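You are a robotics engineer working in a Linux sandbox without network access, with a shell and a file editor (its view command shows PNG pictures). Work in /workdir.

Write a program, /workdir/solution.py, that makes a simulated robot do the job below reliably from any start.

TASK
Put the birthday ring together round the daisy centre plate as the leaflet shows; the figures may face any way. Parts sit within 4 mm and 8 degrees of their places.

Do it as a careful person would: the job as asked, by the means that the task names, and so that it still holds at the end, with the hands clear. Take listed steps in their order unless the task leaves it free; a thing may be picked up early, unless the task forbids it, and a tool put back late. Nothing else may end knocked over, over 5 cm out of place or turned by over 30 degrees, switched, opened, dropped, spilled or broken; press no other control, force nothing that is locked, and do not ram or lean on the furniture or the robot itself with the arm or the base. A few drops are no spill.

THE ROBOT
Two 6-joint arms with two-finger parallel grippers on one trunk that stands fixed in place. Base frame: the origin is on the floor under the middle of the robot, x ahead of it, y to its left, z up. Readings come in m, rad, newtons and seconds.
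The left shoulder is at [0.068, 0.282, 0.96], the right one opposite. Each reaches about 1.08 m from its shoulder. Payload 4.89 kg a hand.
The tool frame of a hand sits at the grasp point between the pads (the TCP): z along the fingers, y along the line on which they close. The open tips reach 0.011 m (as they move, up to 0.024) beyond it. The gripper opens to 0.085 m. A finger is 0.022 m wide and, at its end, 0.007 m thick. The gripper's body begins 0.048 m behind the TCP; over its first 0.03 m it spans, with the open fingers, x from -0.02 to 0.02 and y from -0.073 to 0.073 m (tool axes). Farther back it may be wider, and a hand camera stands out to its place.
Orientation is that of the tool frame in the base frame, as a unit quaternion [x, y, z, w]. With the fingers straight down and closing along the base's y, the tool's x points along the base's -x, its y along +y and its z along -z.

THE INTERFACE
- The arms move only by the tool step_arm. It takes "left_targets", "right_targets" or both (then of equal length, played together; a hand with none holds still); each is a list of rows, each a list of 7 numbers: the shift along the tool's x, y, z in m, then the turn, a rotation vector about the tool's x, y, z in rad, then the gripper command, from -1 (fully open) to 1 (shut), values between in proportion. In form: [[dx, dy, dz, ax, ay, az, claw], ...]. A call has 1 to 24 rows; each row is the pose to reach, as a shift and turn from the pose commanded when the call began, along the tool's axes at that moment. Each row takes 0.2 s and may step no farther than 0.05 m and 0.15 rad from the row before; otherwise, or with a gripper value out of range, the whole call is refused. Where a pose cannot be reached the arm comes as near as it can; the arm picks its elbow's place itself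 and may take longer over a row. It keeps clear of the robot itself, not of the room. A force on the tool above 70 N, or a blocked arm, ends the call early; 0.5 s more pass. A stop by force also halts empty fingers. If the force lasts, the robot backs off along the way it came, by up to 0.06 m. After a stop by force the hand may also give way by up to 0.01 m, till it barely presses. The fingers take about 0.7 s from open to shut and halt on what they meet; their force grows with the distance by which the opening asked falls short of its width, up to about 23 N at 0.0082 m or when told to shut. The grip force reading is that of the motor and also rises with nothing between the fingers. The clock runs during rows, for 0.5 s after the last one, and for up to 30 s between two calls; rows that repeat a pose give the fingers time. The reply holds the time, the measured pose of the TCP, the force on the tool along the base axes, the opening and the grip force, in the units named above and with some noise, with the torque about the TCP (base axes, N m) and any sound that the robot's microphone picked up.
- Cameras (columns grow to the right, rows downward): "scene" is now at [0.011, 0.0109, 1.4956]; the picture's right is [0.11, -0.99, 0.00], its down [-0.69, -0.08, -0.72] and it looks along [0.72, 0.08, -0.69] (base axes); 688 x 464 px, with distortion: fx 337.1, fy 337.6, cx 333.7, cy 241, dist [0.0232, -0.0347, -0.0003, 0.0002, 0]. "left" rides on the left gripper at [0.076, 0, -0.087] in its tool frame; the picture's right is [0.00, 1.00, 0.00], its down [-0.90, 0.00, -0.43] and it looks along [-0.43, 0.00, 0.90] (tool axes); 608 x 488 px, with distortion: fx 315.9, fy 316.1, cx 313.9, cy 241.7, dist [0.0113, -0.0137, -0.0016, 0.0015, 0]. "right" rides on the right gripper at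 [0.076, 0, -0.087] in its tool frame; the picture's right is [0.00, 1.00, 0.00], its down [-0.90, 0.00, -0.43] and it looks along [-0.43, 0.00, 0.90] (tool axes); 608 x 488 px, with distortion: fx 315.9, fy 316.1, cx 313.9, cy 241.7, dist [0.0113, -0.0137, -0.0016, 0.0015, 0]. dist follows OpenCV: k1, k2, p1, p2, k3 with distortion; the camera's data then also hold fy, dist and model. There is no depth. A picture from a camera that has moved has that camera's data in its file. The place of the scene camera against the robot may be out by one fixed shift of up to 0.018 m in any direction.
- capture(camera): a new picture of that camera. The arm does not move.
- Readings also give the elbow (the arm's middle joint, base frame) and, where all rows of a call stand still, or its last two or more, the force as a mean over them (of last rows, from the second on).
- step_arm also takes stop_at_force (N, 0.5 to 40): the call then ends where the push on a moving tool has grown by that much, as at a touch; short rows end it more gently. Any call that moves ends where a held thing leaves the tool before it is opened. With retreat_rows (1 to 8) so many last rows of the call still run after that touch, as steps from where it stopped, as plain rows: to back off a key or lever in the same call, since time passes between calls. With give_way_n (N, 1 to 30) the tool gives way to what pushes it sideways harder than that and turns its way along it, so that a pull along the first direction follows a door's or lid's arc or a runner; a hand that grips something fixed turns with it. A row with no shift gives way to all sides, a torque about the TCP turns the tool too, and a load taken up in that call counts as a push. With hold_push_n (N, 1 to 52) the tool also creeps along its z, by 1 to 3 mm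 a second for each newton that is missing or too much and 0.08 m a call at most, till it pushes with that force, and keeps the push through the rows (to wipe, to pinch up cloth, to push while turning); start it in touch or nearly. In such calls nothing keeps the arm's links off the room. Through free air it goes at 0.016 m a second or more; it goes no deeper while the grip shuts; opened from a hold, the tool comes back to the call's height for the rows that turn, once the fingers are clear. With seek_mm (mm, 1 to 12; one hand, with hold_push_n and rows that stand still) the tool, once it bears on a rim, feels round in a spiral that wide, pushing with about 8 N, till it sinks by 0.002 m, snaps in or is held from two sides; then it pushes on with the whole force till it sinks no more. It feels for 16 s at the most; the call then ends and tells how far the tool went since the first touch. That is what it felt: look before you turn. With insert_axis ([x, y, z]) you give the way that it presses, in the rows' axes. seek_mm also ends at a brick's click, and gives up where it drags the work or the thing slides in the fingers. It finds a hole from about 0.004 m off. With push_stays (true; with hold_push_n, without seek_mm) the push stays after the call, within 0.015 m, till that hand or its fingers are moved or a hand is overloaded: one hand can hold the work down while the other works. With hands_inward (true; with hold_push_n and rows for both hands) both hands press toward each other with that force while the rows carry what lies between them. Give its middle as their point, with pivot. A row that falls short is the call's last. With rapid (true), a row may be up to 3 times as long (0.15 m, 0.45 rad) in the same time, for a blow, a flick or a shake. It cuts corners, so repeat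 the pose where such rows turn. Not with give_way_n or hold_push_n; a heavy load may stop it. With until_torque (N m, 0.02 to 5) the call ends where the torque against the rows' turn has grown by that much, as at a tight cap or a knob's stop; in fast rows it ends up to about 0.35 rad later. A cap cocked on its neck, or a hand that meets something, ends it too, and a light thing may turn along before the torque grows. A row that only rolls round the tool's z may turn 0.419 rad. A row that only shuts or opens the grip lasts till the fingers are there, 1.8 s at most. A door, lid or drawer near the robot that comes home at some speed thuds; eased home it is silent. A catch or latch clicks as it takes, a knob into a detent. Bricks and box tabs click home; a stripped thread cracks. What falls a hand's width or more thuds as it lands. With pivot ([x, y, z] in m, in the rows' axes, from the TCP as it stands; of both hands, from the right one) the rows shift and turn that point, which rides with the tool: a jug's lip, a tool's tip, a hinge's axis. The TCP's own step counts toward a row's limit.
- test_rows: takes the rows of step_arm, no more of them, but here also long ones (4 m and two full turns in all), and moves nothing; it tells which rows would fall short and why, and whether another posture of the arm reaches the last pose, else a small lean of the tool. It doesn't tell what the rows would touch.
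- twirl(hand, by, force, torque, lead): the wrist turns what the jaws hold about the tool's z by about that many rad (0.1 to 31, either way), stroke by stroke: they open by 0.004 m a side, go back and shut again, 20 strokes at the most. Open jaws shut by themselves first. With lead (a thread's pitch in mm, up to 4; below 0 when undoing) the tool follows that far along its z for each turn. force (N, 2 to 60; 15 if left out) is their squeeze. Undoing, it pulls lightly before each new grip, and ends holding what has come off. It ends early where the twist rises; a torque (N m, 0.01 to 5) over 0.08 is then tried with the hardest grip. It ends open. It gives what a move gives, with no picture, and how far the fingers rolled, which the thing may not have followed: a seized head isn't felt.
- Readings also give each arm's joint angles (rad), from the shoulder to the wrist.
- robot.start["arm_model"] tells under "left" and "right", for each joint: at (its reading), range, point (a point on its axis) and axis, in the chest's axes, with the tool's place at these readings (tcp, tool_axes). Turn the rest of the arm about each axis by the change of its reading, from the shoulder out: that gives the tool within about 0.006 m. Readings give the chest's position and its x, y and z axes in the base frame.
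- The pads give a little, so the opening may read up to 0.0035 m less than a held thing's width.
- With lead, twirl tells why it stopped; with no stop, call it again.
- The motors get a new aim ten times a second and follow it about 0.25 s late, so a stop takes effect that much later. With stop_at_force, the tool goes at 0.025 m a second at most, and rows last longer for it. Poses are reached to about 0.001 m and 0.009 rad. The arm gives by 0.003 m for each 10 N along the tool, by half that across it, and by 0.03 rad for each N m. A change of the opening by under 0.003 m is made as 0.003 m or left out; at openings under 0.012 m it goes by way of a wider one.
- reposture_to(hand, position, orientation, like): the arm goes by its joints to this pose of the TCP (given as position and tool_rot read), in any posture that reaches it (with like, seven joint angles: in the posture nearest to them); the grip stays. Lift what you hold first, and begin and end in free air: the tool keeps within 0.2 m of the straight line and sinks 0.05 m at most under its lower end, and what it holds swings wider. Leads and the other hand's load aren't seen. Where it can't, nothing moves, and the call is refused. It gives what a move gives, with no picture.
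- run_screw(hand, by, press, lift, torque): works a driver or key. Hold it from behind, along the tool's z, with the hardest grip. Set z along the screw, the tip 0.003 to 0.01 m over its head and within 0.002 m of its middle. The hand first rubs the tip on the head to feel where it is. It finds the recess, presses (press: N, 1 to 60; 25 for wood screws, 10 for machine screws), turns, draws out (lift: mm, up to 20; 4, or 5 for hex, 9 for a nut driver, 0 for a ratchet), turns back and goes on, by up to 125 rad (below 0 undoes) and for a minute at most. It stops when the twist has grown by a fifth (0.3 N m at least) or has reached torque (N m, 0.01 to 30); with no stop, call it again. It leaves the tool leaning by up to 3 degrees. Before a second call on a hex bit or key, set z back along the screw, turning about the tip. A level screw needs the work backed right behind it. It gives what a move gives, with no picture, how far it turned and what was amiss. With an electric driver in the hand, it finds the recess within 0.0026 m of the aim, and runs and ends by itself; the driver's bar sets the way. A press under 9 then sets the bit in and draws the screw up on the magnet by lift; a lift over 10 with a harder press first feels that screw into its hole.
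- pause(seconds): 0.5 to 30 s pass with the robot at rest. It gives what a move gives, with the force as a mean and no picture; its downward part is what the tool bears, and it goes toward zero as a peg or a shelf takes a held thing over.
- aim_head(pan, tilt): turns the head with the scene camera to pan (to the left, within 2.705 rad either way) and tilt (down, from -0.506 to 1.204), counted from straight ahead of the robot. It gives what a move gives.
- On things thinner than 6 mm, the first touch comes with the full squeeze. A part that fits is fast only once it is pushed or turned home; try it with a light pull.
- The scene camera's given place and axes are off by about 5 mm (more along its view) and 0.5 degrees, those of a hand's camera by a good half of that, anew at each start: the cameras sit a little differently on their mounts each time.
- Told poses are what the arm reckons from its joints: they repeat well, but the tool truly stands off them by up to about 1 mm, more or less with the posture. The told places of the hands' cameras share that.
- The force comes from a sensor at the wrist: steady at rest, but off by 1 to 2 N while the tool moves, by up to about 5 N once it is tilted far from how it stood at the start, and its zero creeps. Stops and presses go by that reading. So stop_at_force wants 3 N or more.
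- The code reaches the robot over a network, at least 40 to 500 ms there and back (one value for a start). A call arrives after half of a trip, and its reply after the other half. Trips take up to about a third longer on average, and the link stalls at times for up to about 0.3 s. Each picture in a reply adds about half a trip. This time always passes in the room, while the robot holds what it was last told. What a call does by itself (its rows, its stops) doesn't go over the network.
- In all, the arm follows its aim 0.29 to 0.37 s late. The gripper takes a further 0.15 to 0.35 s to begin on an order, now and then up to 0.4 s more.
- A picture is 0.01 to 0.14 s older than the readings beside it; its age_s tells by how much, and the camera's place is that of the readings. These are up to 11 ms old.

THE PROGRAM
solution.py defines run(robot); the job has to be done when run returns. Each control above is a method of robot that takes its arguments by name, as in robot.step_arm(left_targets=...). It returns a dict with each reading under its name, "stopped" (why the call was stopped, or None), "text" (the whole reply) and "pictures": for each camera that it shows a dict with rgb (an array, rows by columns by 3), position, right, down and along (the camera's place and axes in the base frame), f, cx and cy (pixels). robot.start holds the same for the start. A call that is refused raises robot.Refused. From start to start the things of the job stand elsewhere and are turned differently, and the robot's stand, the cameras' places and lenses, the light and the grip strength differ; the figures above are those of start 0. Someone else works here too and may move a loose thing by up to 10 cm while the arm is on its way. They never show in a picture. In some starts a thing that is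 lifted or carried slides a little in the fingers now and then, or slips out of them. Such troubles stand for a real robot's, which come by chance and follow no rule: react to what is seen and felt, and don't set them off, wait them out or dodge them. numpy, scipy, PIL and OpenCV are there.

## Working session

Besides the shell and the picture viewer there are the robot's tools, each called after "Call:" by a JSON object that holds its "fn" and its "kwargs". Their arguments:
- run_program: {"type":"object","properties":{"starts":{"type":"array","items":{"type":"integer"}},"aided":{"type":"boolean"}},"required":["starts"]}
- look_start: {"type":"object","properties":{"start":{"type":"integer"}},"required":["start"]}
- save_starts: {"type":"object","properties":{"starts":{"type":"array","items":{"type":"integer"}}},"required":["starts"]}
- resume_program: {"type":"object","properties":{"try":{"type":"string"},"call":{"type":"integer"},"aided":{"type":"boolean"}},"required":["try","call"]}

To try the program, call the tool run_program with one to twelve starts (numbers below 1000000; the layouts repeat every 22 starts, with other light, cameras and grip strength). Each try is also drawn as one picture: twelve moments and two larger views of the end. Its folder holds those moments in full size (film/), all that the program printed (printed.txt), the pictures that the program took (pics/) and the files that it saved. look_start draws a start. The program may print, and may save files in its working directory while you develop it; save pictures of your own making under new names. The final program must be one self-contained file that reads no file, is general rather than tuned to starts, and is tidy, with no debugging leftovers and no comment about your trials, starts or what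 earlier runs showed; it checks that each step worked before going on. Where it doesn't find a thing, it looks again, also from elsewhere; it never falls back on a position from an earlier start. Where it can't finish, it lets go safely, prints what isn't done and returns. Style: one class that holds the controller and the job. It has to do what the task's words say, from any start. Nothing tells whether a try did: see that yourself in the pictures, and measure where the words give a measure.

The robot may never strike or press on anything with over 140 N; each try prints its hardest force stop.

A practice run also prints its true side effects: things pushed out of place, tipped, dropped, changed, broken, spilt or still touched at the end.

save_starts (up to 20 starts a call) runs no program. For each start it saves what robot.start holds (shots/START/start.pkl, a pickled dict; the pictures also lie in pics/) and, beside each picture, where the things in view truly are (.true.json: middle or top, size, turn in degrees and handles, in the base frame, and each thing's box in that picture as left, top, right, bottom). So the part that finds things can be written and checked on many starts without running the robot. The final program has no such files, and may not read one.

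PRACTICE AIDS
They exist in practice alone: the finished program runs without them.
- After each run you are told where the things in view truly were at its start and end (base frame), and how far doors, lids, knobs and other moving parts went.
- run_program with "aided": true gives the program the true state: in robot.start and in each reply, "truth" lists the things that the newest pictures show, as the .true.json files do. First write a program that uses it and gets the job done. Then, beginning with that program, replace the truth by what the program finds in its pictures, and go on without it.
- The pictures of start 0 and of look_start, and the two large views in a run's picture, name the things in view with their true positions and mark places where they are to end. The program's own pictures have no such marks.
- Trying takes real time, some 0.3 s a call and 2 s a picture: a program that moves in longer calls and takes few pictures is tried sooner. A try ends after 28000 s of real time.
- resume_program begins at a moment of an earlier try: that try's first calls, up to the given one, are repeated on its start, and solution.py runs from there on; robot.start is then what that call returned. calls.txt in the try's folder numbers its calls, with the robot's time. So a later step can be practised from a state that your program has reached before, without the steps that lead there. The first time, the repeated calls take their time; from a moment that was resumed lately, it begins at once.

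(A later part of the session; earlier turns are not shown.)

```bash
cd /workdir/w; cat src/35_maps.py src/37_strays.py src/40_arm.py
```

```text
# ------------------------------------------------------------------------------------- maps of the table

CELL = 0.002
MAP_X, MAP_Y = np.arange(0.48, 1.24, CELL), np.arange(-0.62, 0.74, CELL)
MAP = grid(MAP_X, MAP_Y).reshape(len(MAP_X), len(MAP_Y), 2)


def map_pixels(view, z):
    """Where the view shows each cell of the map at this height, kept for later calls."""
    if z not in view.map_pixels:
        sparse = cv2.resize(MAP, None, fx=0.25, fy=0.25, interpolation=cv2.INTER_AREA)
        pixels = project(view, np.dstack([sparse, np.full(sparse.shape[:2], z)]))
        view.map_pixels = {z: cv2.resize(pixels.astype(np.float32), MAP.shape[1::-1])}
    return view.map_pixels[z]


def colour_map(views, colour, z):
    """For each cell at this height, the share of the views showing it that see the colour there."""
    total, count = np.zeros((2,) + MAP.shape[:2], np.float32)
    for view in views:
        pixels = map_pixels(view, z)
        total += sample(likeness(view, colour) * view.free, pixels)
        count += sample(np.maximum(likeness(view, colour), view.telling) * view.free, pixels)
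    return total / (count + 0.3)


def section(shape, axes, z, half):
    """Picture, seen from above, of where the shape has its colour at this height over its origin."""
    steps = np.arange(-2 * half - 0.5, 2 * half + 1) * CELL / 2
    inside = within(shape, shape.patches[shape.colour].solids, grid(steps, steps, [z]) @ axes, 0)
    return inside.reshape(2 * half + 1, 2, 2 * half + 1, 2).mean((1, 3)).astype(np.float32)


def match_section(seen, allowed, inside, folds, radius, most):
    """The best places and turns of a section among the allowed cells of a colour map."""
    rim = cv2.dilate(inside, cv2.getStructuringElement(cv2.MORPH_ELLIPSE, (9, 9))) - inside
    kernel = inside / inside.sum() - 0.7 * rim / rim.sum()
    half = len(kernel) // 2
    best, turns = np.full(seen.shape, -1.0, np.float32), np.zeros(seen.shape)
    rows, columns = np.nonzero((seen > 0.3) & allowed)
    if not len(rows):
        return []
    window = np.s_[max(rows.min() - half, 0):rows.max() + half, max(columns.min() - half, 0):columns.max() + half]
    count = int(np.ceil(2 * np.pi * radius / folds / (4 * CELL))) if folds else 1
    for angle in np.arange(count) * 2 * np.pi / max(folds, 1) / count:
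        turned = cv2.warpAffine(kernel, cv2.getRotationMatrix2D((half, half), np.degrees(angle), 1), kernel.shape)
        score = cv2.filter2D(seen[window], -1, turned, borderType=cv2.BORDER_CONSTANT)
        turns[window][score > best[window]] = angle
        best[window] = np.maximum(best[window], score)
    places = []
    best[~allowed] = -1
    while len(places) < most and best.max() > 0.15:
        cell = np.unravel_index(best.argmax(), best.shape)
        places.append((MAP[cell], turns[cell]))
        best[np.linalg.norm(MAP - MAP[cell], axis=-1) < max(0.6 * radius, 0.014)] = -1
    return places


LEAFLET_WIDTH, LEAFLET_HEIGHT, LEAFLET_LEAN = 0.42, 0.28, 0.42


def step_maps(views, z):
    """Maps of the colour's change along x and along y, and of the rise in brightness along x."""
    totals, count = np.zeros((3,) + MAP.shape[:2], np.float32), np.zeros(MAP.shape[:2], np.float32)
    for view in views:
        pixels = map_pixels(view, z)
        shown = cv2.erode(sample(view.free, pixels), np.ones((9, 9), np.uint8)) > 0.99
        colour = np.log(sample(view.rgb, pixels) + 10)
        changes = [np.linalg.norm(ndimage.correlate1d(colour, [-1, 0, 1], axis), axis=-1) for axis in (0, 1)]
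        rise = ndimage.correlate1d(colour.mean(-1), np.array([0, -1.5, -1.5, 0, 1, 1, 1]) / 3, 0)
        totals += np.minimum([*changes, rise], 0.15) / 0.15 * shown
        count += shown
    return totals / np.maximum(count, 1), count > 0


def find_table(views, z):
    """The table's front and left edges and the foot of each leaflet that stands on it."""
    (across_x, across_y, rise), shown = step_maps(views, z)
    rows, columns = (MAP_X > 0.52) & (MAP_X < 0.72), (MAP_Y > -0.3) & (MAP_Y < 0.45)
    front = MAP_X[rows][np.percentile(across_x[rows][:, columns], 35, axis=1).argmax()]
    rows, columns = (MAP_X > front + 0.02) & (MAP_X < 1.1), (MAP_Y > 0.4) & (MAP_Y < 0.7)
    left = MAP_Y[columns][np.percentile(across_y[rows][:, columns], 35, axis=0).argmax()]
    evidence = ((np.maximum(rise, 0) - 0.35) * shown).astype(np.float32)
    half = int(LEAFLET_WIDTH / 2 / CELL)
    line = np.zeros((2 * half + 1,) * 2, np.float32)
    line[half] = 1 / len(line)
    angles = np.arange(-0.4, 0.41, 0.0125)
    scores = np.array([cv2.filter2D(evidence[MAP_X > 0.84], -1, cv2.warpAffine(
        line, cv2.getRotationMatrix2D((half, half), np.degrees(angle), 1), line.shape),
        borderType=cv2.BORDER_CONSTANT) for angle in angles])
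    cells = MAP[MAP_X > 0.84]
    scores[:, cells[..., 0] < 0.94] = -1
    leaflets = []
    while scores.max() > 0.15:
        angle, *cell = np.unravel_index(scores.argmax(), scores.shape)
        foot = cells[tuple(cell)]
        leaflets.append(Record(position=np.array([*foot, z]), axes=turn('z', angles[angle])))
        scores[:, np.abs(cells[..., 1] - foot[1]) < 0.9 * LEAFLET_WIDTH] = -1
    return front, left, leaflets


def table_top(table):
    """Mask of the map's cells that lie on the table and before the leaflets."""
    mask = (MAP[..., 0] > table.front) & (MAP[..., 1] < table.left) & (MAP[..., 0] < 1.16)
    for leaflet in table.leaflets:
        local = (MAP - leaflet.position[:2]) @ leaflet.axes[:2, :2]
        mask &= (local[..., 0] < -0.005) | (np.abs(local[..., 1]) > LEAFLET_WIDTH / 2 + 0.005)
    return mask


def cells_of(points):
    """Map column and row of base-frame points, as pixels."""
    return (points[..., 1::-1] - (MAP_Y[0], MAP_X[0])) / CELL


def height_map(things, floor):
    """How high the things stand over the floor in each cell."""
    heights = np.zeros(MAP.shape[:2], np.float32)
    for thing in things:
        for cloud in thing.shape.corners if not is_small(thing) else [thing.shape.points]:
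            cloud = in_base(thing, cloud)
            outline = cv2.convexHull(np.round(cells_of(cloud) * 16).astype(np.int32))
            top = np.ceil((cloud[:, 2].max() - floor - 0.4 * MM) / MM) * MM
            np.maximum(heights, cv2.fillConvexPoly(np.zeros_like(heights), outline, top, shift=4), out=heights)
    return heights


def distance_to(mask):
    return cv2.distanceTransform((~mask).astype(np.uint8), cv2.DIST_L2, 5) * CELL


# ------------------------------------------------------------------------------------- parts that have fallen

DIRECTIONS = 8              # in which edges are told apart
SEARCH_REACH, SEARCH_STEP = 0.028, 0.002


def attitudes(shape):
    """Axes for every way in which a small part may stand, lean or lie, a few millimetres apart at its ends."""
    step = 0.0065 / max(shape.height / 2, 1.2 * shape.radius)
    steepest = np.pi if shape.height < 2 * shape.radius else 2.15
    angles = [(yaw, 0.0, 0.0) for yaw in (np.arange(0, np.pi, 0.35) if shape.folds else [0.0])]
    for lean in np.linspace(0, steepest, int(steepest / step) + 2)[1:]:
        yaws = np.linspace(0, 2 * np.pi, int(2 * np.pi * np.sin(lean) / step) + 1, endpoint=False)
        angles += [(yaw, lean, spin) for yaw in yaws for spin in ((0.0, np.pi / 2) if shape.folds else (0.0,))]
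    return leaning(*np.transpose(angles))


def propped_poses(guess, floor):
    """A large part at the place of the guess, propped up on each of its sides in turn."""
    return [resting(guess.kind, (*middle(guess)[:2], floor), leaning(yaw, lean, heading(guess.axes) - yaw))
            for lean in (0.22, 0.44) for yaw in YAWS[::2]]


def colour_spots(views, colour, table, most):
    """Places over the table where the views agree on a small patch of the colour, the plainest first."""
    response = np.zeros(MAP.shape[:2], np.float32)
    for z in table.z + np.arange(0.006, 0.04, 0.008):
        seen = colour_map(views, colour, z)
        response = np.maximum(response, cv2.blur(seen, (4, 4)) - cv2.blur(seen, (21, 21)))
    costs = np.where(table_top(table) & (response > 0.15) & (distance_to(table.clutter) > 0.012), -response, np.inf)
    cells = MAP.reshape(-1, 2)
    return cells[cheapest_apart(cells, costs.ravel(), SEARCH_REACH, most)]


def evidence_maps(view, colours):
    """Pictures of how strongly edges run in each direction, then of the likeness to each colour."""
    dx, dy = (cv2.Sobel(cv2.GaussianBlur(view.rgb, (0, 0), 0.7), -1, *order) / 8 for order in ((1, 0), (0, 1)))
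    contrast = np.array([np.linalg.norm(dy * np.cos(angle) - dx * np.sin(angle), axis=-1)
                         for angle in np.arange(DIRECTIONS) * np.pi / DIRECTIONS], np.float32)
    strength = contrast / (contrast + 10)
    maps = [*(strength - np.roll(strength, DIRECTIONS // 2, 0)), *(0.3 * likeness(view, colour) for colour in colours)]
    return np.array([cv2.GaussianBlur(image * view.free, (0, 0), 1.2) for image in maps])


def template(thing, view):
    """Rows (column, row, evidence map) of the thing's outline and colours, counted from its middle's pixel."""
    edges = thing.shape.edges
    toward = (view.position - thing.position) @ thing.axes - edges[:, :3]
    edges = edges[((toward * edges[:, 6:9]).sum(1) > 0) != ((toward * edges[:, 9:12]).sum(1) > 0)]
    beyond = 2 * in_base(thing, edges[:, :3]) - view.position
    edges = edges[~hidden_by(thing, thing.shape.solids, view.position, beyond, -0.25 * MM)]
    edges = edges[np.linspace(0, len(edges) - 1, 48).astype(int)]
    probes = [patch.probes[2::5] for patch in thing.shape.patches.values()]
    points = np.vstack([edges[:, :3] + 1e-4 * edges[:, 3:6], edges[:, :3], *probes, UP * thing.shape.height / 2])
    pixels = project(view, in_base(thing, points))
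    dx, dy = (pixels[:48] - pixels[48:96]).T
    maps = [np.round(np.arctan2(dy, dx) * DIRECTIONS / np.pi) % DIRECTIONS]
    maps += [np.full(len(patch), DIRECTIONS + i) for i, patch in enumerate(probes)]
    return np.round(np.c_[pixels[48:-1] - pixels[-1], np.concatenate(maps)]).astype(int)


def search_poses(kind, spot, views, floor, supports, most):
    """The poses near a spot, in any attitude, that best match the views; supports maps the heights to rest on."""
    shape = SHAPES[kind]
    across = np.arange(-SEARCH_REACH, SEARCH_REACH + 1e-6, SEARCH_STEP)
    centres = grid(spot[0] + across, spot[1] + across, floor + np.arange(0.004, 0.058, SEARCH_STEP))
    centre = np.array([*spot, floor + 0.02])
    spread = np.ones((2 * int(shape.height / 2 / CELL) + 1,) * 2, np.uint8)
    highest = floor + sample(cv2.dilate(supports, spread), cells_of(centres)) + SEARCH_STEP
    lookups = []
    for view in views:
        pixels = np.round(project(view, centres)).astype(int)
        low, size = pixels.min(0), np.ptp(pixels, axis=0) + 1
        shift = np.float32([[1, 0, 100 - low[0]], [0, 1, 100 - low[1]]])
        crops = [cv2.warpAffine(image, shift, size + 200) for image in evidence_maps(view, shape.patches)]
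        lookups.append((np.lib.stride_tricks.sliding_window_view(crops, size[::-1], (1, 2)), pixels - low))
    poses = []
    for axes in attitudes(shape):
        pose = make_thing(kind, centre - axes[:, 2] * shape.height / 2, axes)
        lowest = centres[:, 2] + in_base(pose, shape.points)[:, 2].min() - centre[2]
        allowed = np.flatnonzero((lowest > floor - SEARCH_STEP) & (lowest < highest))
        scores = np.zeros(len(allowed))
        for view, (windows, pixels) in zip(views, lookups):
            columns, rows, maps = np.clip(template(pose, view), -100, 100).T
            scores += windows[maps, rows + 100, columns + 100].mean(0)[pixels[allowed, 1], pixels[allowed, 0]]
        pose.position += centres[allowed[scores.argmax()]] - centre
        pose.mark = scores.max()
        poses.append(pose)
    traits = [np.r_[pose.axes[:, 2], np.abs(pose.axes[:, 0]) * (shape.folds > 0), 30 * middle(pose)] for pose in poses]
    return [poses[i] for i in cheapest_apart(np.array(traits), -np.array([pose.mark for pose in poses]), 0.45, most)]


# ------------------------------------------------------------------------------------- the robot's body
# A stance is (x, y, z, yaw, tilt) of a hand whose fingers close along a level line. At yaw 0 and
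# tilt 0 they point down with the camera toward the robot; a positive tilt points them ahead.

FULL_OPENING, PAD_WIDTH = 0.085, 0.022
FINGER_GAP = 0.006          # between an open pad and the part
SIDE = {'left': 1, 'right': -1}
UPPER_ARM, FOREARM, WRIST_OFFSET, WRIST_LINK, HAND_LENGTH = 0.425, 0.392, 0.134, 0.1, 0.242
MOST_STRETCH, MOST_ROLL, MOST_TILT = 0.809, 2.85, 1.05
CAMERA = np.array([0.076, 0, -0.087])
PALM = np.vstack(box(-22, 22, -44, 44, -85, -48))


def claw_for(opening):
    return float(np.clip(1 - 2 * opening / FULL_OPENING, -1, 1))


def finger_tip(opening):
    """How far the finger tips reach beyond the grasp point."""
    return np.sqrt(0.0575 ** 2 - (opening / 2 - 0.0055) ** 2) - 0.033


def finger_lofts(opening):
    """One finger's pad, its backing and the links that carry it, in the tool frame."""
    pad, tip = opening / 2 / MM, finger_tip(opening) / MM

    def cut(half, inner, outer, z):
        return level([(-half, inner), (half, inner), (half, outer), (-half, outer)], z)

    knuckle = cut(20, pad, pad + 31, tip - 46)
    return [(cut(11, pad, pad + 14, tip - 7), cut(11, pad, pad + 7, tip)),
            box(-11, 11, pad, pad + 14, tip - 36, tip - 7),
            (knuckle, cut(14, pad, pad + 16, tip - 36)),
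            (cut(20, 0, 56 + 0.4 * pad, -78), knuckle)]


def finger_clouds(opening):
    return [np.vstack(loft) * (1, side, 1) for loft in finger_lofts(opening) for side in (1, -1)]


def surface_points(loft, step):
    """Points spread over the faces of a four-sided loft."""
    low, high = loft
    spans = low[1] - low[0], low[3] - low[0], high[0] - low[0]
    counts = [int(np.ceil(np.linalg.norm(span) / step)) + 1 for span in spans]
    shares = grid(*[np.linspace(0, 1, count) for count in counts])
    a, b, c = shares[(shares % 1 == 0).any(1)].T[..., None]
    corners = low[:, None] * (1 - c) + high[:, None] * c
    return (corners[0] * (1 - a) + corners[1] * a) * (1 - b) + (corners[3] * (1 - a) + corners[2] * a) * b


def hand_points(opening):
    """Points on the fingers, the gripper's body and the camera, in the tool frame."""
    finger = np.vstack([surface_points(loft, step)
                        for loft, step in zip(finger_lofts(opening), (0.006, 0.008, 0.012, 0.02))])
    body = [box(-38, 38, -46, 46, -125, -70), box(-24, 24, -46, 46, -70, -46), box(-62, -38, -30, 30, -128, -77),
            box(38, 64, -12, 12, -120, -92), box(62, 100, -20, 20, -118, -80)]
    return np.vstack([finger, finger * (1, -1, 1), *[surface_points(loft, 0.016) for loft in body]])


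def tool_axes(stances):
    return turn('z', stances[..., 3]) @ turn('y', -stances[..., 4]) * (-1, 1, -1)


def stance_of(position, axes):
    yaw = np.arctan2(-axes[..., 0, 1], axes[..., 1, 1])
    tilt = np.arctan2(axes[..., 0, 2] * np.cos(yaw) + axes[..., 1, 2] * np.sin(yaw), -axes[..., 2, 2])
    return np.concatenate([position, yaw[..., None], tilt[..., None]], -1)


def raised(stances, lift):
    return stances + np.multiply.outer(lift, (0, 0, 1, 0, 0))


def posture(hand, stances):
    """How the arm stands for each stance: its bearing, stretch and wrist roll, and balls round its links."""
    axes = tool_axes(stances)
    along, side = axes[..., 2], SIDE[hand]
    shoulder = np.array([0.06, 0.42 * side, 0.96])
    wrist = stances[..., :3] - HAND_LENGTH * along
    offset = wrist - shoulder
    bearing = np.arctan2(offset[..., 1], offset[..., 0]) + side * np.arcsin(
        np.minimum(WRIST_OFFSET / np.linalg.norm(offset[..., :2], axis=-1), 1))
    sideways = turn('z', bearing)[..., 1]
    link = unit(np.cross(along, sideways))
    knee = wrist - WRIST_LINK * link
    forearm_end = knee + side * WRIST_OFFSET * sideways
    stretch = np.linalg.norm(forearm_end - shoulder, axis=-1, keepdims=True)
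    outward = (forearm_end - shoulder) / stretch
    run = np.minimum((stretch ** 2 + UPPER_ARM ** 2 - FOREARM ** 2) / (2 * stretch), UPPER_ARM)
    elbow = shoulder + outward * run + np.cross(outward, sideways) * np.sqrt(UPPER_ARM ** 2 - run ** 2)
    balls = [(wrist + 0.08 * along, 0.042), (wrist, 0.055), (knee, 0.055), ((knee + forearm_end) / 2, 0.045),
             (forearm_end - side * 0.007 * sideways, 0.065)]
    balls += [(forearm_end + share * (elbow - forearm_end), 0.048) for share in (0.2, 0.4, 0.6)]
    centres, radii = zip(*balls)
    return Record(bearing=bearing, stretch=stretch[..., 0], centres=np.stack(centres, -2), radii=np.array(radii),
                  roll=np.arccos(np.clip(-(link * axes[..., 0]).sum(-1), -1, 1)))


def unwound(hand, stance):
    """The same stance with the yaw at which the wrist's last joint takes it up."""
    bearing = posture(hand, stance).bearing
    return np.r_[stance[:3], bearing + wrap(stance[3] - bearing), stance[4]]


def eased(path, step, angle_step):
    """Stances along a polygon that set off and arrive gently and keep within the given steps."""
    spans = np.diff(path, axis=0)
    rows = np.maximum(np.linalg.norm(spans[:, :3], axis=1) / step, np.linalg.norm(spans[:, 3:], axis=1) / angle_step)
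    along = np.r_[0, np.cumsum(rows + 1e-9)]
    count = int(np.ceil(along[-1] + 1))
    speeds = np.minimum(np.minimum(np.arange(count), np.arange(count)[::-1]) + 0.5, 1)
    marks = np.cumsum(speeds) / speeds.sum() * along[-1]
    return np.array([np.interp(marks, along, column) for column in path.T]).T


# ------------------------------------------------------------------------------------- grips

TILTS = np.radians([0, 8, -8, 15, -15, 22, -22, 29, -29, 35, -35, 41, -41])
YAWS = np.radians(np.arange(0, 360, 15))


def make_grip(centre, yaw, tilt, width, floor, cost=0.0, slack=0.004):
    """A hand's pose with the pads centred on a point and ending at the floor height.

    The fingers may close by the slack beyond the width and still hold the part as meant.
    """
    lean, rise = max(abs(tilt), 1e-6), centre[2] - floor
    back = -rise * np.tan(lean)
    ahead = min(rise / np.tan(lean), back + PAD_WIDTH / np.cos(lean))
    sign = 1 if tilt >= 0 else -1
    axes = tool_axes(np.array([0, 0, 0, yaw, tilt]))
    corner = centre - turn('z', yaw) @ (sign * (back + ahead) / 2, 0, rise)
    position = corner - axes @ (sign * PAD_WIDTH / 2, 0, finger_tip(width))
    return Record(position=position, axes=axes, width=width, centre=centre, cost=cost, slack=slack)


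def upright_grips(kind):
    """Every way to hold an upright part that also leaves room for the fingers where it belongs."""
    if kind in RING_ORDER:
        holds = [((*(arc(RING_MIDDLE, angle, angle, 1)[0] - (RING_MIDDLE, 0)), RING_HEIGHT), angle + side * np.pi / 2,
                  50.5, 10, 3 * abs(angle)) for angle in np.radians([0, 16, -16, 30, -30]) for side in (1, -1)]
    elif kind == 'plate':
        holds = [((*arc(72.2, angle, angle, 1)[0], 17), angle + side * np.pi / 2, 14.7, 10, 0)
                 for angle in np.arange(4) * np.pi / 2 for side in (1, -1)]
    elif SHAPES[kind].folds:
        holds = [((0, 0, 36), quarter * np.pi / 2, 32 if quarter % 2 else 8, 24.5, 4 * (quarter % 2))
                 for quarter in range(4)]
    else:
        height, width, floor = {'holder': (21, 15.6, 15.7), 'candle': (50, 12, 35), 'fir': (31, 27, 21)}[kind]
        holds = [((0, 0, height), yaw, width, floor, 0) for yaw in YAWS]
    return [make_grip(np.array(centre) * MM, yaw, tilt, width * MM, floor * MM, cost)
            for centre, yaw, width, floor, cost in holds for tilt in TILTS]


GRIPS = {kind: upright_grips(kind) for kind in SHAPES if kind != 'rack'}


def fallen_grips(thing, ways):
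    """Grips, in the frame of a part that has fallen, for rows (centre, yaw, tilt, width, slack) in the base frame."""
    grips = [make_grip(centre, yaw, tilt, width, centre[2] - depth, cost, slack)
             for centre, yaw, tilt, width, slack in ways for depth, cost in ((0.008, 0), (0.004, 2))]
    for grip in grips:
        grip.position, grip.centre = (np.array([grip.position, grip.centre]) - thing.position) @ thing.axes
        grip.axes = thing.axes.T @ grip.axes
    return grips


def square_grips(thing):
    """Ways to hold a fallen part square across its axis, from the side of its tip, so that it can be stood up."""
    shape, (yaw, _, spin) = thing.shape, attitude(thing)
    if shape.folds:
        holds = [(37 * MM, np.ptp(shape.points[:, 0]) if abs(np.sin(spin)) > 0.5 else 8 * MM)]
    else:
        heights = {'holder': [13.5], 'fir': [31], 'candle': [50, 40, 30]}[thing.kind]
        holds = [(z * MM, 2 * shape.radius) for z in heights]
    ways = [(in_base(thing, z * UP), yaw + (side > 0) * np.pi, side * tilt, width, min(0.007, width / 2))
            for z, width in holds for side in (1, -1) for tilt in np.radians(np.arange(0, 57, 8))]
    return fallen_grips(thing, ways)


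def loose_grips(thing):
    """Ways to pinch a fallen part from any side; it may swing round in the fingers, but it can be fetched."""
    ways = []
    for yaw in YAWS:
        across = turn('z', yaw)[:, 1]
        extent = (in_base(thing, thing.shape.points) - middle(thing)) @ across
        centre = middle(thing) + across * (extent.max() + extent.min()) / 2
        width = np.ceil(np.ptp(extent) / 0.004) * 0.004
        ways += [(centre, yaw, tilt, width, width - 0.005) for tilt in np.radians([0, 15, -15, 29, -29, 41, -41])
                 if width <= FULL_OPENING - 2 * FINGER_GAP]
    return fallen_grips(thing, ways)


def propped_grips(piece):
    """Ways to pinch a piece that leans on something by the edges of its two curved sides."""
    ways = []
    for angle in np.radians([0, 16, -16]):
        centre = in_base(piece, level(arc(RING_MIDDLE, angle, angle, 1) - (RING_MIDDLE, 0), RING_HEIGHT / 2)[0])
        yaw = heading(piece.axes @ turn('z', angle + np.pi / 2))
        ways += [(centre + lift * UP, yaw + half_turn, tilt, 0.056, 0.01)
                 for lift in (0, 0.004) for half_turn in (0, np.pi) for tilt in TILTS]
    return fallen_grips(piece, ways)


def grips_on(thing):
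    return square_grips(thing) if is_small(thing) and not is_upright(thing) else GRIPS[thing.kind]


def next_rest(thing):
    """Axes of the attitude, next on the way to upright, in which a fallen part lies still on the table."""
    _, lean, spin = attitude(thing)
    rest = np.radians({'holder': 64.5, 'fir': 79.5, 'candle': 90}.get(thing.kind, 97))
    return leaning(0, rest, spin) if lean > rest + 0.2 else np.eye(3)


def hooks_at(bearing):
    """Ways to set the finger tips behind a piece, at this bearing from its centre of mass."""
    centre = (turn('z', bearing)[:, 0] * (57 if np.cos(bearing) > 0 else 44) + (-7, 0, RING_HEIGHT)) * MM
    return [make_grip(centre, bearing + yaw, tilt, 0.0, 0.006)
            for yaw in np.radians(np.arange(-60, 61, 15)) for tilt in TILTS[TILTS > 0]]


def grip_stance(thing, grip):
    return stance_of(in_base(thing, grip.position), thing.axes @ grip.axes)
```

```bash
cd /workdir/w; cat src/50_plan.py; sed -n 1,330p src/60_class.py
```

```text
# ------------------------------------------------------------------------------------- planning

LEAST_ROOM = 0.003          # between the robot and anything else
CLUTTER_HEIGHT = 0.024      # taken for whatever lies on the table and is no part of the kit


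def make_field(things, table):
    """What stands on the table, as distances to the cells that reach each height."""
    heights = np.maximum(height_map(things, table.z), table.clutter * np.float32(CLUTTER_HEIGHT))
    levels = np.unique(heights[heights > 0])
    return Record(table=table, top=heights.max(), levels=[(z, distance_to(heights >= z)) for z in levels])


def room_around(field, points, radii):
    """Free room round balls; heights are known better than places and count threefold."""
    table = field.table
    height = points[..., 2] - radii - table.z
    past_left = points[..., 1] + radii - table.left
    door_handle = np.maximum(np.maximum(0.015 - past_left, points[..., 0] - radii - table.front - 0.02), height - 0.31)
    room = np.minimum(np.minimum(3 * height, 0.065 - past_left), door_handle)
    for leaflet in table.leaflets:
        ahead, aside, above = np.moveaxis((points - leaflet.position) @ leaflet.axes, -1, 0)
        outside = np.maximum((LEAFLET_LEAN * above - ahead) * 0.92, np.abs(aside) - LEAFLET_WIDTH / 2 - 0.005)
        room = np.minimum(room, np.maximum(outside, above - LEAFLET_HEIGHT) - radii - 0.008)
    low = height < field.top + 0.005
    cells = np.clip(cells_of(points[low]), 0, (len(MAP_Y) - 1, len(MAP_X) - 1))
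    height, radii, least = height[low], np.broadcast_to(radii, low.shape)[low], room[low]
    for z, distance in field.levels:
        beside = sample(distance, cells) - CELL / 2 - radii
        least = np.minimum(least, np.hypot(np.maximum(beside, 0), 3 * np.maximum(height - z, 0)))
    room[low] = least
    return room


def cloud_room(field, points, stances):
    """The least room that points which ride with the tool have in each stance."""
    clouds = (points @ np.swapaxes(tool_axes(batch), 1, 2) + batch[:, None, :3]
              for batch in np.array_split(stances, len(stances) // 200 + 1))
    return np.concatenate([room_around(field, cloud, 0.0).min(1) for cloud in clouds])


def stance_room(field, hand, stances, opening):
    """The least room that arm and hand have in each stance."""
    arm = posture(hand, stances)
    arm_room = room_around(field, arm.centres, arm.radii).min(1)
    return np.minimum(cloud_room(field, hand_points(opening), stances), arm_room)


def stance_costs(field, hand, stances, widths):
    """How awkward each stance is, with the way straight up from it; infinite where it is impossible."""
    rows = np.concatenate([stances, np.broadcast_to(widths, stances.shape[:-1])[..., None]], -1).reshape(-1, 6)
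    rows[:, 3] = wrap(rows[:, 3])
    rows, inverse = np.unique(np.round(rows, 4), axis=0, return_inverse=True)
    arm, lifted = posture(hand, rows[:, :5]), posture(hand, raised(rows[:, :5], 0.105))
    stretch = np.maximum(arm.stretch, lifted.stretch)
    possible = (stretch < MOST_STRETCH) & (np.maximum(arm.roll, np.abs(wrap(rows[:, 3] - arm.bearing))) < MOST_ROLL)
    possible &= np.abs(rows[:, 4]) < MOST_TILT
    room = np.zeros(len(rows))
    for width in np.unique(rows[possible, 5]):
        group = possible & (rows[:, 5] == width)
        room[group] = stance_room(field, hand, rows[group, :5], width + 2 * FINGER_GAP)
    costs = (3 * np.maximum((0.012 - room) / 0.009, 0) ** 2 + 2 * np.maximum((stretch - 0.78) / 0.029, 0) ** 2
             + 0.1 * arm.roll + 0.5 * (rows[:, 4] / 0.3) ** 2)
    return np.where(room >= LEAST_ROOM, costs, np.inf)[inverse].reshape(stances.shape[:-1])


def grip_costs(field, hand, poses, grips):
    """The cost of each grip (columns) on a part in each of the poses (rows)."""
    origins, axes = np.array([pose.position for pose in poses]), np.array([pose.axes for pose in poses])
    positions = np.einsum('pij,gj->pgi', axes, [grip.position for grip in grips]) + origins[:, None]
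    turned = axes[:, None] @ np.array([grip.axes for grip in grips])
    costs = stance_costs(field, hand, stance_of(positions, turned), np.array([grip.width for grip in grips]))
    return np.where(np.abs(turned[..., 2, 1]) < 0.25, costs + 100 * turned[..., 2, 1] ** 2, np.inf)


def all_turns(kind, place, axes=np.eye(3)):
    """A part resting at one place, in every turn about the vertical that is tried."""
    return [resting(kind, place, turned @ axes) for turned in turn('z', YAWS)]


def footprint_room(distance, pose):
    """The least value of a distance map under a part."""
    shape = pose.shape
    points = np.vstack([shape.points, shape.edges[:, :3], shape.patches[shape.colour].probes])
    return sample(distance, cells_of(in_base(pose, points))).min()


def cheapest_apart(points, costs, apart, most):
    """Indices of the cheapest points, none nearer to an earlier one than given."""
    chosen, costs = [], costs.copy()
    while len(chosen) < most and np.isfinite(costs).any():
        chosen.append(costs.argmin())
        costs[np.linalg.norm(points - points[chosen[-1]], axis=1) < apart] = np.inf
    return chosen


def cheapest(moves):
    return min(moves, key=lambda move: move.cost)


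def grip_of(load):
    """The grip in which a load is held."""
    return Record(position=-load.position @ load.axes, axes=load.axes.T, width=load.width, cost=0.0)


# ------------------------------------------------------------------------------------- the job

# What the kit holds, in the order in which it is sought.
KIT = {'rack': 1, 'plate': 1, **dict.fromkeys(RING_ORDER, 1), 'holder': 4, 'fir': 1, 'heart': 1, 'ladybird': 1,
       'daisy': 1, 'candle': 4}
PARK = {'left': np.array([0.42, 0.3, 1.02, 0, 0]), 'right': np.array([0.42, -0.4, 1.02, 0, 0])}
HUB = {'left': (0.62, 0.08), 'right': (0.62, -0.12)}
SURVEY = {
    'left': [(0.715, 0.27, 1.04, 0, 0), (0.85, 0.27, 1.01, 0, 0.2), (0.8, 0.245, 0.975, -1.57, 0),
             (0.9, 0.07, 0.99, 0, 0.3), (0.88, 0.2, 0.94, 2.5, -0.15), (0.78, 0.215, 0.995, 1.57, 0.25),
             (0.7, 0.14, 0.99, 0, -0.4)],
    'right': [(0.715, -0.15, 1.04, 0, 0), (0.85, -0.15, 1.01, 0, 0.2), (0.8, -0.225, 0.975, 1.57, 0),
              (0.72, -0.06, 0.99, 0, -0.4), (0.76, -0.045, 0.995, -1.57, 0.25), (0.86, -0.145, 0.94, -2.3, -0.15)],
}
LIKELY, SURE = 0.54, 0.7    # marks of a finding
EASY = 4.0          # cost up to which a part is carried straight to its place
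MOST_SETBACKS = 8   # in a row, with no part gained
MOST_DETOURS = 8    # moves in a row that put no part in


class RingBuilder:
    """Drives the robot through the job. A step that fails raises RuntimeError, and a new survey follows."""

    def __init__(self, robot):
        self.robot = robot
        self.reading = dict(robot.start)
        self.claw = {hand: -1.0 for hand in HANDS}
        self.mount = {hand: np.zeros(6) for hand in HANDS}
        self.calibrated = False
        self.table = Record(z=0.74, front=0.6, left=0.55, leaflets=[], clutter=np.zeros(MAP.shape[:2], bool))
        self.things = []
        self.load = None
        self.handled = None
        self.surveys = 0
        self.random = np.random.default_rng(0)

    # --------------------------------------------------------------------------------- moving

    def pose(self, hand):
        axes = Rotation.from_quat(self.reading[hand + '_tool_rot']).as_matrix()
        return np.array(self.reading[hand + '_position']), axes

    def stance(self, hand):
        return unwound(hand, stance_of(*self.pose(hand)))

    def follow(self, hand, stances, **options):
        """Play the stances as rows; returns why the arm stopped early, if it did."""
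        position, axes = self.pose(hand)
        for rows in np.array_split(stances, int(np.ceil(len(stances) / 20))):
            turns = Rotation.from_matrix(axes.T @ tool_axes(rows)).as_rotvec()
            targets = np.c_[(rows[:, :3] - position) @ axes, turns, np.full(len(rows), self.claw[hand])]
            self.reading.update(self.robot.step_arm(**{hand + '_targets': targets.tolist()}, **options))
            self.track_load()
            if self.reading['stopped']:
                return self.reading['stopped']
            position, axes = rows[-1, :3], tool_axes(rows[-1])
        return None

    def glide(self, hand, path):
        """Go through free air along the stances, and check that the hand arrived."""
        rows = eased(np.vstack([self.stance(hand), path]), 0.032 if self.load else 0.045, 0.12)
        stopped = self.follow(hand, np.vstack([rows, rows[-1]]))
        if stopped or np.linalg.norm(self.pose(hand)[0] - rows[-1, :3]) > 0.015:
            raise RuntimeError(f'the {hand} hand did not arrive: {stopped or "out of reach"}')

    def feel_down(self, hand, stance, step):
        """Go gently to the stance or to a touch; returns by how much the hand stayed above it."""
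        self.follow(hand, eased(np.array([self.stance(hand), unwound(hand, stance)]), step, 0.05), stop_at_force=5)
        return self.pose(hand)[0][2] - stance[2]

    def set_opening(self, hand, opening):
        self.claw[hand] = claw_for(opening)
        self.reading.update(self.robot.step_arm(**{hand + '_targets': [[0.0] * 6 + [self.claw[hand]]] * 2}))

    def track_load(self):
        """Keep the held part's pose up to date, and notice when it is gone."""
        if self.load:
            load = self.load
            position, axes = self.pose(load.hand)
            load.thing.position, load.thing.axes = position + axes @ load.position, axes @ load.axes
            if self.reading[load.hand + '_opening'] < load.width - min(0.006, load.width / 2):
                self.load = None
                raise RuntimeError(f'the {load.thing.kind} slipped out of the fingers')

    def standing(self, *apart):
        """The known things but for the held one and those named."""
        apart = (*apart, self.load.thing) if self.load else apart
        return [thing for thing in self.things if not any(thing is other for other in apart)]

    def aloft(self, stances, height):
        """The stances, raised if need be so that the hand and its load clear this height over the table."""
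        points = hand_points(0.0)
        if self.load:
            points = np.vstack([points, in_base(self.load, self.load.thing.shape.points)])
        lowest = stances[:, 2] + (tool_axes(stances)[:, 2] @ points.T).min(1)
        return raised(stances, np.maximum(self.table.z + height + 0.015 - lowest, 0))

    def passable(self, hand, stances, field):
        """Which stances are within reach and leave room for the hand and its load."""
        fine = posture(hand, stances).stretch < MOST_STRETCH
        fine &= stance_room(field, hand, stances, self.reading[hand + '_opening']) >= LEAST_ROOM
        if self.load:
            fine &= cloud_room(field, in_base(self.load, self.load.thing.shape.points[::4]), stances) >= LEAST_ROOM
        return fine

    def travel(self, hand, goal, opening=None):
        """Go up, across and down to the stance, drawn in toward the robot where reach or room ask for it."""
        if goal is not PARK[hand]:
            self.park(HANDS[1 - HANDS.index(hand)])
        field = make_field(self.standing(), self.table)
        here, goal = self.stance(hand), unwound(hand, goal)
        line = self.aloft(np.linspace(*self.aloft(np.array([here, goal]), field.top), 17), field.top)
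        if line[0, 2] > here[2] + 2 * MM:
            self.glide(hand, line[:1])
        if opening is not None:
            self.claw[hand] = claw_for(opening)
        inward = np.c_[HUB[hand] - line[:, :2], np.zeros((len(line), 3))]
        shares = np.linspace(0, 1, 21)
        fine = self.passable(hand, (line[:, None] + shares[:, None] * inward[:, None]).reshape(-1, 5), field)
        needed = np.where(fine.reshape(len(line), -1), shares, 1).min(1)
        needed[[0, -1]] = 0
        pull = ndimage.maximum_filter1d(needed, 5) + 0.03 * (needed.max() > 0)
        self.glide(hand, np.vstack([(line + pull[:, None] * inward)[1:-1], line[-1]]))
        if line[-1, 2] > goal[2] + MM:
            self.glide(hand, [goal])

    def park(self, hand):
        if np.linalg.norm(self.pose(hand)[0] - PARK[hand][:3]) > 0.03:
            self.travel(hand, PARK[hand], FULL_OPENING)

    # --------------------------------------------------------------------------------- seeing

    def look(self, hand):
        self.reading.update(self.robot.capture(camera=hand))
        self.track_load()
        return self.make_view(hand, self.reading['pictures'][hand], self.reading)

    def make_view(self, hand, picture, reading):
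        left, _, right = np.linalg.svd(np.c_[picture['right'], picture['down'], picture['along']])
        view = Record(hand=hand, told_position=np.array(picture['position']), told_axes=left @ right,
                      focal=np.array([picture['f'], picture.get('fy', picture['f'])]),
                      centre=np.array([picture['cx'], picture['cy']]), distortion=picture.get('dist', np.zeros(5)),
                      tool_position=np.array(reading[hand + '_position']), opening=reading[hand + '_opening'],
                      tool_axes=Rotation.from_quat(reading[hand + '_tool_rot']).as_matrix(),
                      rgb=np.asarray(picture['rgb'], np.float32)[..., :3], nudge=np.zeros(3), likeness={})
        self.aim(view)
        self.balance(view)
        return view

    def aim(self, view):
        """Set the view's place from the camera's calibration, and mask the gripper out of it."""
        mount = self.mount[view.hand]
        view.position = view.told_position + view.told_axes @ mount[:3] + view.nudge
        view.axes = view.told_axes @ Rotation.from_rotvec(mount[3:]).as_matrix()
        view.map_pixels = {}
        gripper = [cloud @ view.tool_axes.T + view.tool_position + view.nudge
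                   for cloud in (*finger_clouds(view.opening), PALM)]
        view.free = (~silhouette(view, gripper, 5 if self.calibrated else 25)).astype(np.float32)

    def balance(self, view):
        """Work out hue, saturation and brightness against the table's grey, and where the picture is burnt out."""
        smooth = cv2.GaussianBlur(view.rgb, (0, 0), 0.7) + 1
        pixels = project(view, grid(np.arange(0.62, 0.98, 0.012), np.arange(-0.34, 0.5, 0.012), [self.table.z]))
        colours = sample(smooth, pixels[sample(view.free, pixels) > 0.99])
        tints = np.log(colours[:, ::2] / colours[:, 1:2])
        grey = (np.abs(tints).max(1) < 0.3) & (colours.max(1) < 250) & (colours.min(1) > 60)
        alike = np.linalg.norm(tints[grey, None] - tints[grey], axis=-1) < 0.04
        reference = np.median(colours[grey][alike[alike.sum(1).argmax()]], 0) if grey.any() else np.full(3, 170.0)
        balanced = np.minimum(smooth / reference, 256 / reference.max()).astype(np.float32)
        hue, saturation, value = cv2.split(cv2.cvtColor(balanced, cv2.COLOR_RGB2HSV))
        bare = ((saturation < 0.1) & (value > 0.4)) * view.free
        local = (cv2.blur(value * bare, (51, 51)) + 0.02) / (cv2.blur(bare, (51, 51)) + 0.02)
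        view.hsv = np.where(hue > 290, hue - 360, hue), saturation, value / local
        view.burnt = np.clip((smooth.max(-1) - 246) / 6, 0, 1)
        view.telling = 1 - 0.7 * view.burnt * (saturation < 0.08)

    def candidates(self, kind, views, allowed, most):
        """Likely upright poses of a kind of part, by its colour."""
        shape = SHAPES[kind]
        seen = colour_map(views, shape.colour, self.table.z + shape.level)
        inside = section(shape, np.eye(3), shape.level, int(shape.radius / CELL) + 6)
        return [make_thing(kind, (*place, self.table.z), turn('z', angle))
                for place, angle in match_section(seen, allowed, inside, shape.folds, shape.radius, most)]

    def calibrate(self, views, anchors):
        """Adjust the table's height, the cameras' mounts and the anchors' poses until the views agree."""
        spread = np.r_[0.02, np.tile([0.005] * 3 + [0.008] * 3, 2), np.tile([0.02, 0.02, 0.2], len(anchors)),
                       np.full(3 * len(views), 0.25 * MM)]
        so_far = np.zeros(len(spread))
        for search, window in ((0.014, 3.0), (0.005, 2.5), (0, 2.0), (0, 1.5), (0, 1.5)):
            rows, offsets = [np.zeros((0, len(spread)))], [[]]
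            for v, view in enumerate(views):
                for a, anchor in enumerate(anchors):
                    scan = scan_edges(anchor, view, anchors[:a] + anchors[a + 1:], 22 if search else 3)
                    if len(scan.points) < 40:
                        continue
                    slopes = motion_slopes(scan, anchor.position)
                    guess = best_motion(scan, slopes, trial_motions(anchor.shape, search, 4 * search))
                    offset, found = nearest_edges(scan, slopes @ guess, window)
                    row = np.zeros((len(offset), len(spread)))
                    mount, pose, nudge = 1 + 6 * HANDS.index(view.hand), 13 + 3 * a, 13 + 3 * (len(anchors) + v)
                    row[:, 0] = slopes[:, 2]
                    row[:, mount:mount + 6] = -motion_slopes(scan, view.position) @ np.kron(np.eye(2), view.told_axes)
                    row[:, pose:pose + 3] = slopes[:, [0, 1, 5]]
                    row[:, nudge:nudge + 3] = -scan.slope
                    rows.append(row[found])
                    offsets.append(offset[found])
            step = solve(np.vstack(rows), np.concatenate(offsets), spread, so_far)
            so_far += step
            self.table.z += step[0]
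            self.mount = {hand: self.mount[hand] + step[1 + 6 * i:7 + 6 * i] for i, hand in enumerate(HANDS)}
            self.calibrated |= not search
            poses, nudges = np.split(step[13:].reshape(-1, 3), [len(anchors)])
            for anchor, (x, y, angle) in zip(anchors, poses):
                displace(anchor, np.array([x, y, step[0], 0, 0, angle]))
            for view, nudge in zip(views, nudges):
                view.nudge += nudge
                self.aim(view)

    def examine(self, guess, views, others, turns=(0,)):
        """Fit an upright guess, in the best of the given turns, to the nearest views that show it."""
        showing = views_of(guess, views, others, 5)
        trials = [make_thing(guess.kind, guess.position, turn('z', angle) @ guess.axes) for angle in turns]
        for trial in trials if showing else ():
            motions = trial_motions(trial.shape, 0.005, 0.4 if is_small(trial) else 0.08)
            mark_fit(trial, showing, others, (0.003, 0.003, 0.001, 0, 0, 0.2), motions)
        return surest(trials)[0]

    def settle(self, guess):
        """The guess, upright on the table or, if it is small and within the rack, on its top or in a hole."""
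        foot = np.array([*guess.position[:2], self.table.z])
        for rack in self.of_kind('rack') if is_small(guess) else ():
            local = (foot + 5 * MM * UP - rack.position) @ rack.axes
            if depth_outside(rack.shape.solids, local[None]).min() < 0:
                in_hole = np.linalg.norm(RACK_HOLES * MM - local[:2], axis=1).min() < 0.007
                foot[2] += RACK_FLOOR * MM if in_hole else rack.shape.height
        return make_thing(guess.kind, foot, turn('z', heading(guess.axes)))

    def adopt(self, trials, before=None):
        """Add the best trials to the known things; a small part that was not there before has to be sure."""
        for trial in surest(trials):
            new = before is not None and not any(
                thing.kind == trial.kind and thing is not self.handled and is_upright(thing)
                and np.linalg.norm(thing.position - trial.position) < 0.004 for thing in before)
            if (trial.kind in self.unseen() and trial.mark > (SURE if new and is_small(trial) else LIKELY)
                    and not any(clash(trial, thing) for thing in self.things)):
                self.things.append(trial)

    def seek(self, kind, views, before):
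        """Find the upright parts of a kind: in the ring, where they were before, by their colour, or in the rack."""
        later = list(KIT)[list(KIT).index(kind) + 1:]
        others = self.things + [thing for thing in before if thing.kind in later and thing is not self.handled
                                and (thing.host or not is_small(thing))]
        folds = SHAPES[kind].folds
        turns = np.arange(4) * np.pi / 2 / folds if folds and kind not in ('rack', *RING_ORDER) else (0,)
        for host in self.hosts(kind):
            for frame in quarter_turns(host) if kind in RING_ORDER else [host]:
                trial = self.examine(seat(kind, frame), views, others, turns)
                trial.host = host
                if sits(trial, frame):
                    self.adopt([trial], before)
        if kind not in self.unseen():
            return []
        missing = KIT[kind] - len(self.of_kind(kind))
        vacant = distance_to(height_map(self.standing(*self.of_kind('rack')), self.table.z) > 0) > 0.005
        guesses = [thing for thing in before if thing.kind == kind and not thing.host and is_upright(thing)]
        guesses += self.candidates(kind, views, table_top(self.table) & vacant, missing + 14)
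        if kind == 'candle':
            guesses += [make_thing(kind, hole, np.eye(3)) for rack in self.of_kind('rack')
                        for hole in in_base(rack, level(RACK_HOLES, RACK_FLOOR))]
        trials = []
        for guess in guesses:
            if not any(trial.mark > SURE and clash(guess, trial) for trial in trials):
                trials.append(self.examine(self.settle(guess), views, others, (0,) if guess.mark else turns))
            if sum(trial.mark > SURE for trial in trials) >= missing:
                break
        self.adopt(trials, before)
        return surest(trials)[:missing + 2]

    def search(self, guess, views):
        """The best pose, in any attitude, of a part near the guess."""
        kind, showing = guess.kind, views_of(guess, views, self.things, 6)
        trials = [make_thing(kind, guess.position, guess.axes)]
        if not showing:
            return trials[0]
        if is_small(guess):
            supports = height_map([thing for thing in self.things if not is_small(thing)], self.table.z)
            trials = search_poses(kind, middle(guess)[:2], showing, self.table.z, supports, 8)
            trials += [make_thing(kind, 2 * middle(trial) - trial.position, trial.axes * (1, -1, -1))
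                       for trial in trials[:2] if trial.axes[2, 2] < 0.6]
            spread, rounds = np.array([0.002] * 3 + [0.15] * 3), ((1, 10), (0, 1))
        else:
            trials += propped_poses(guess, self.table.z)
            spread = np.array([0.01, 0.01, 0.016, 0.2, 0.2, 0.1])
            rounds = ((1, 25), (0.5, 8), (0.5, 4), (0.3, 2), (0.15, 1), (0, 1))
        inland = distance_to(~table_top(self.table))
        for scale, kept in rounds:
            for trial in trials:
                motions = self.random.uniform(-scale, scale, (1 + int(2000 * scale), 6)) * spread
                mark_fit(trial, showing, self.things, spread, np.vstack([np.zeros(6), motions]))
                on_table = sample(inland, cells_of(middle(trial))) > 0.006
                trial.mark *= on_table and not any(clash(trial, thing) for thing in self.things)
            trials = surest(trials)[:kept]
        return trials[0]

    def leads(self, kind, views, hints):
        """Guesses at where a missing part has got to: the hints, patches of its colour, and round where it was held."""
        yield from hints
        shape, held = SHAPES[kind], self.handled
        if not is_small(make_thing(kind, np.zeros(3), np.eye(3))):
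            yield from self.candidates(kind, views, table_top(self.table), 2)
            return
        spots = list(colour_spots(views, shape.colour, self.table, 24))
        if held and held.kind == kind:
            spots[8:8] = middle(held)[:2] + 1.7 * SEARCH_REACH * grid([0, -1, 1], [0, -1, 1])
        for spot in spots:
            if not any(np.linalg.norm(middle(thing)[:2] - spot) < 0.008 for thing in self.things if is_small(thing)):
                yield make_thing(kind, (*spot, self.table.z + 0.012), np.eye(3))

    def look_round(self, thing):
        """Close views of the thing's place, from sides as different as the arms can take up."""
        stances = grid([0], [0], [0], YAWS[::2], [-0.3, 0, 0.25, 0.5])
        stances[:, :3] = middle(thing) - (0.08 + thing.shape.radius) * tool_axes(stances)[..., 2]
        stances = self.aloft(stances, 0.09)
        sides = unit(stances[:, :3] + tool_axes(stances) @ CAMERA - middle(thing))
        field = make_field(self.things, self.table)
        costs = [stance_costs(field, hand, stances, FULL_OPENING - 2 * FINGER_GAP)
                 + 3 * (SIDE[hand] * thing.position[1] < 0) for hand in HANDS]
        views = []
        for index in sorted(cheapest_apart(np.vstack([sides, sides]), np.concatenate(costs), 0.45, 4)):
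```

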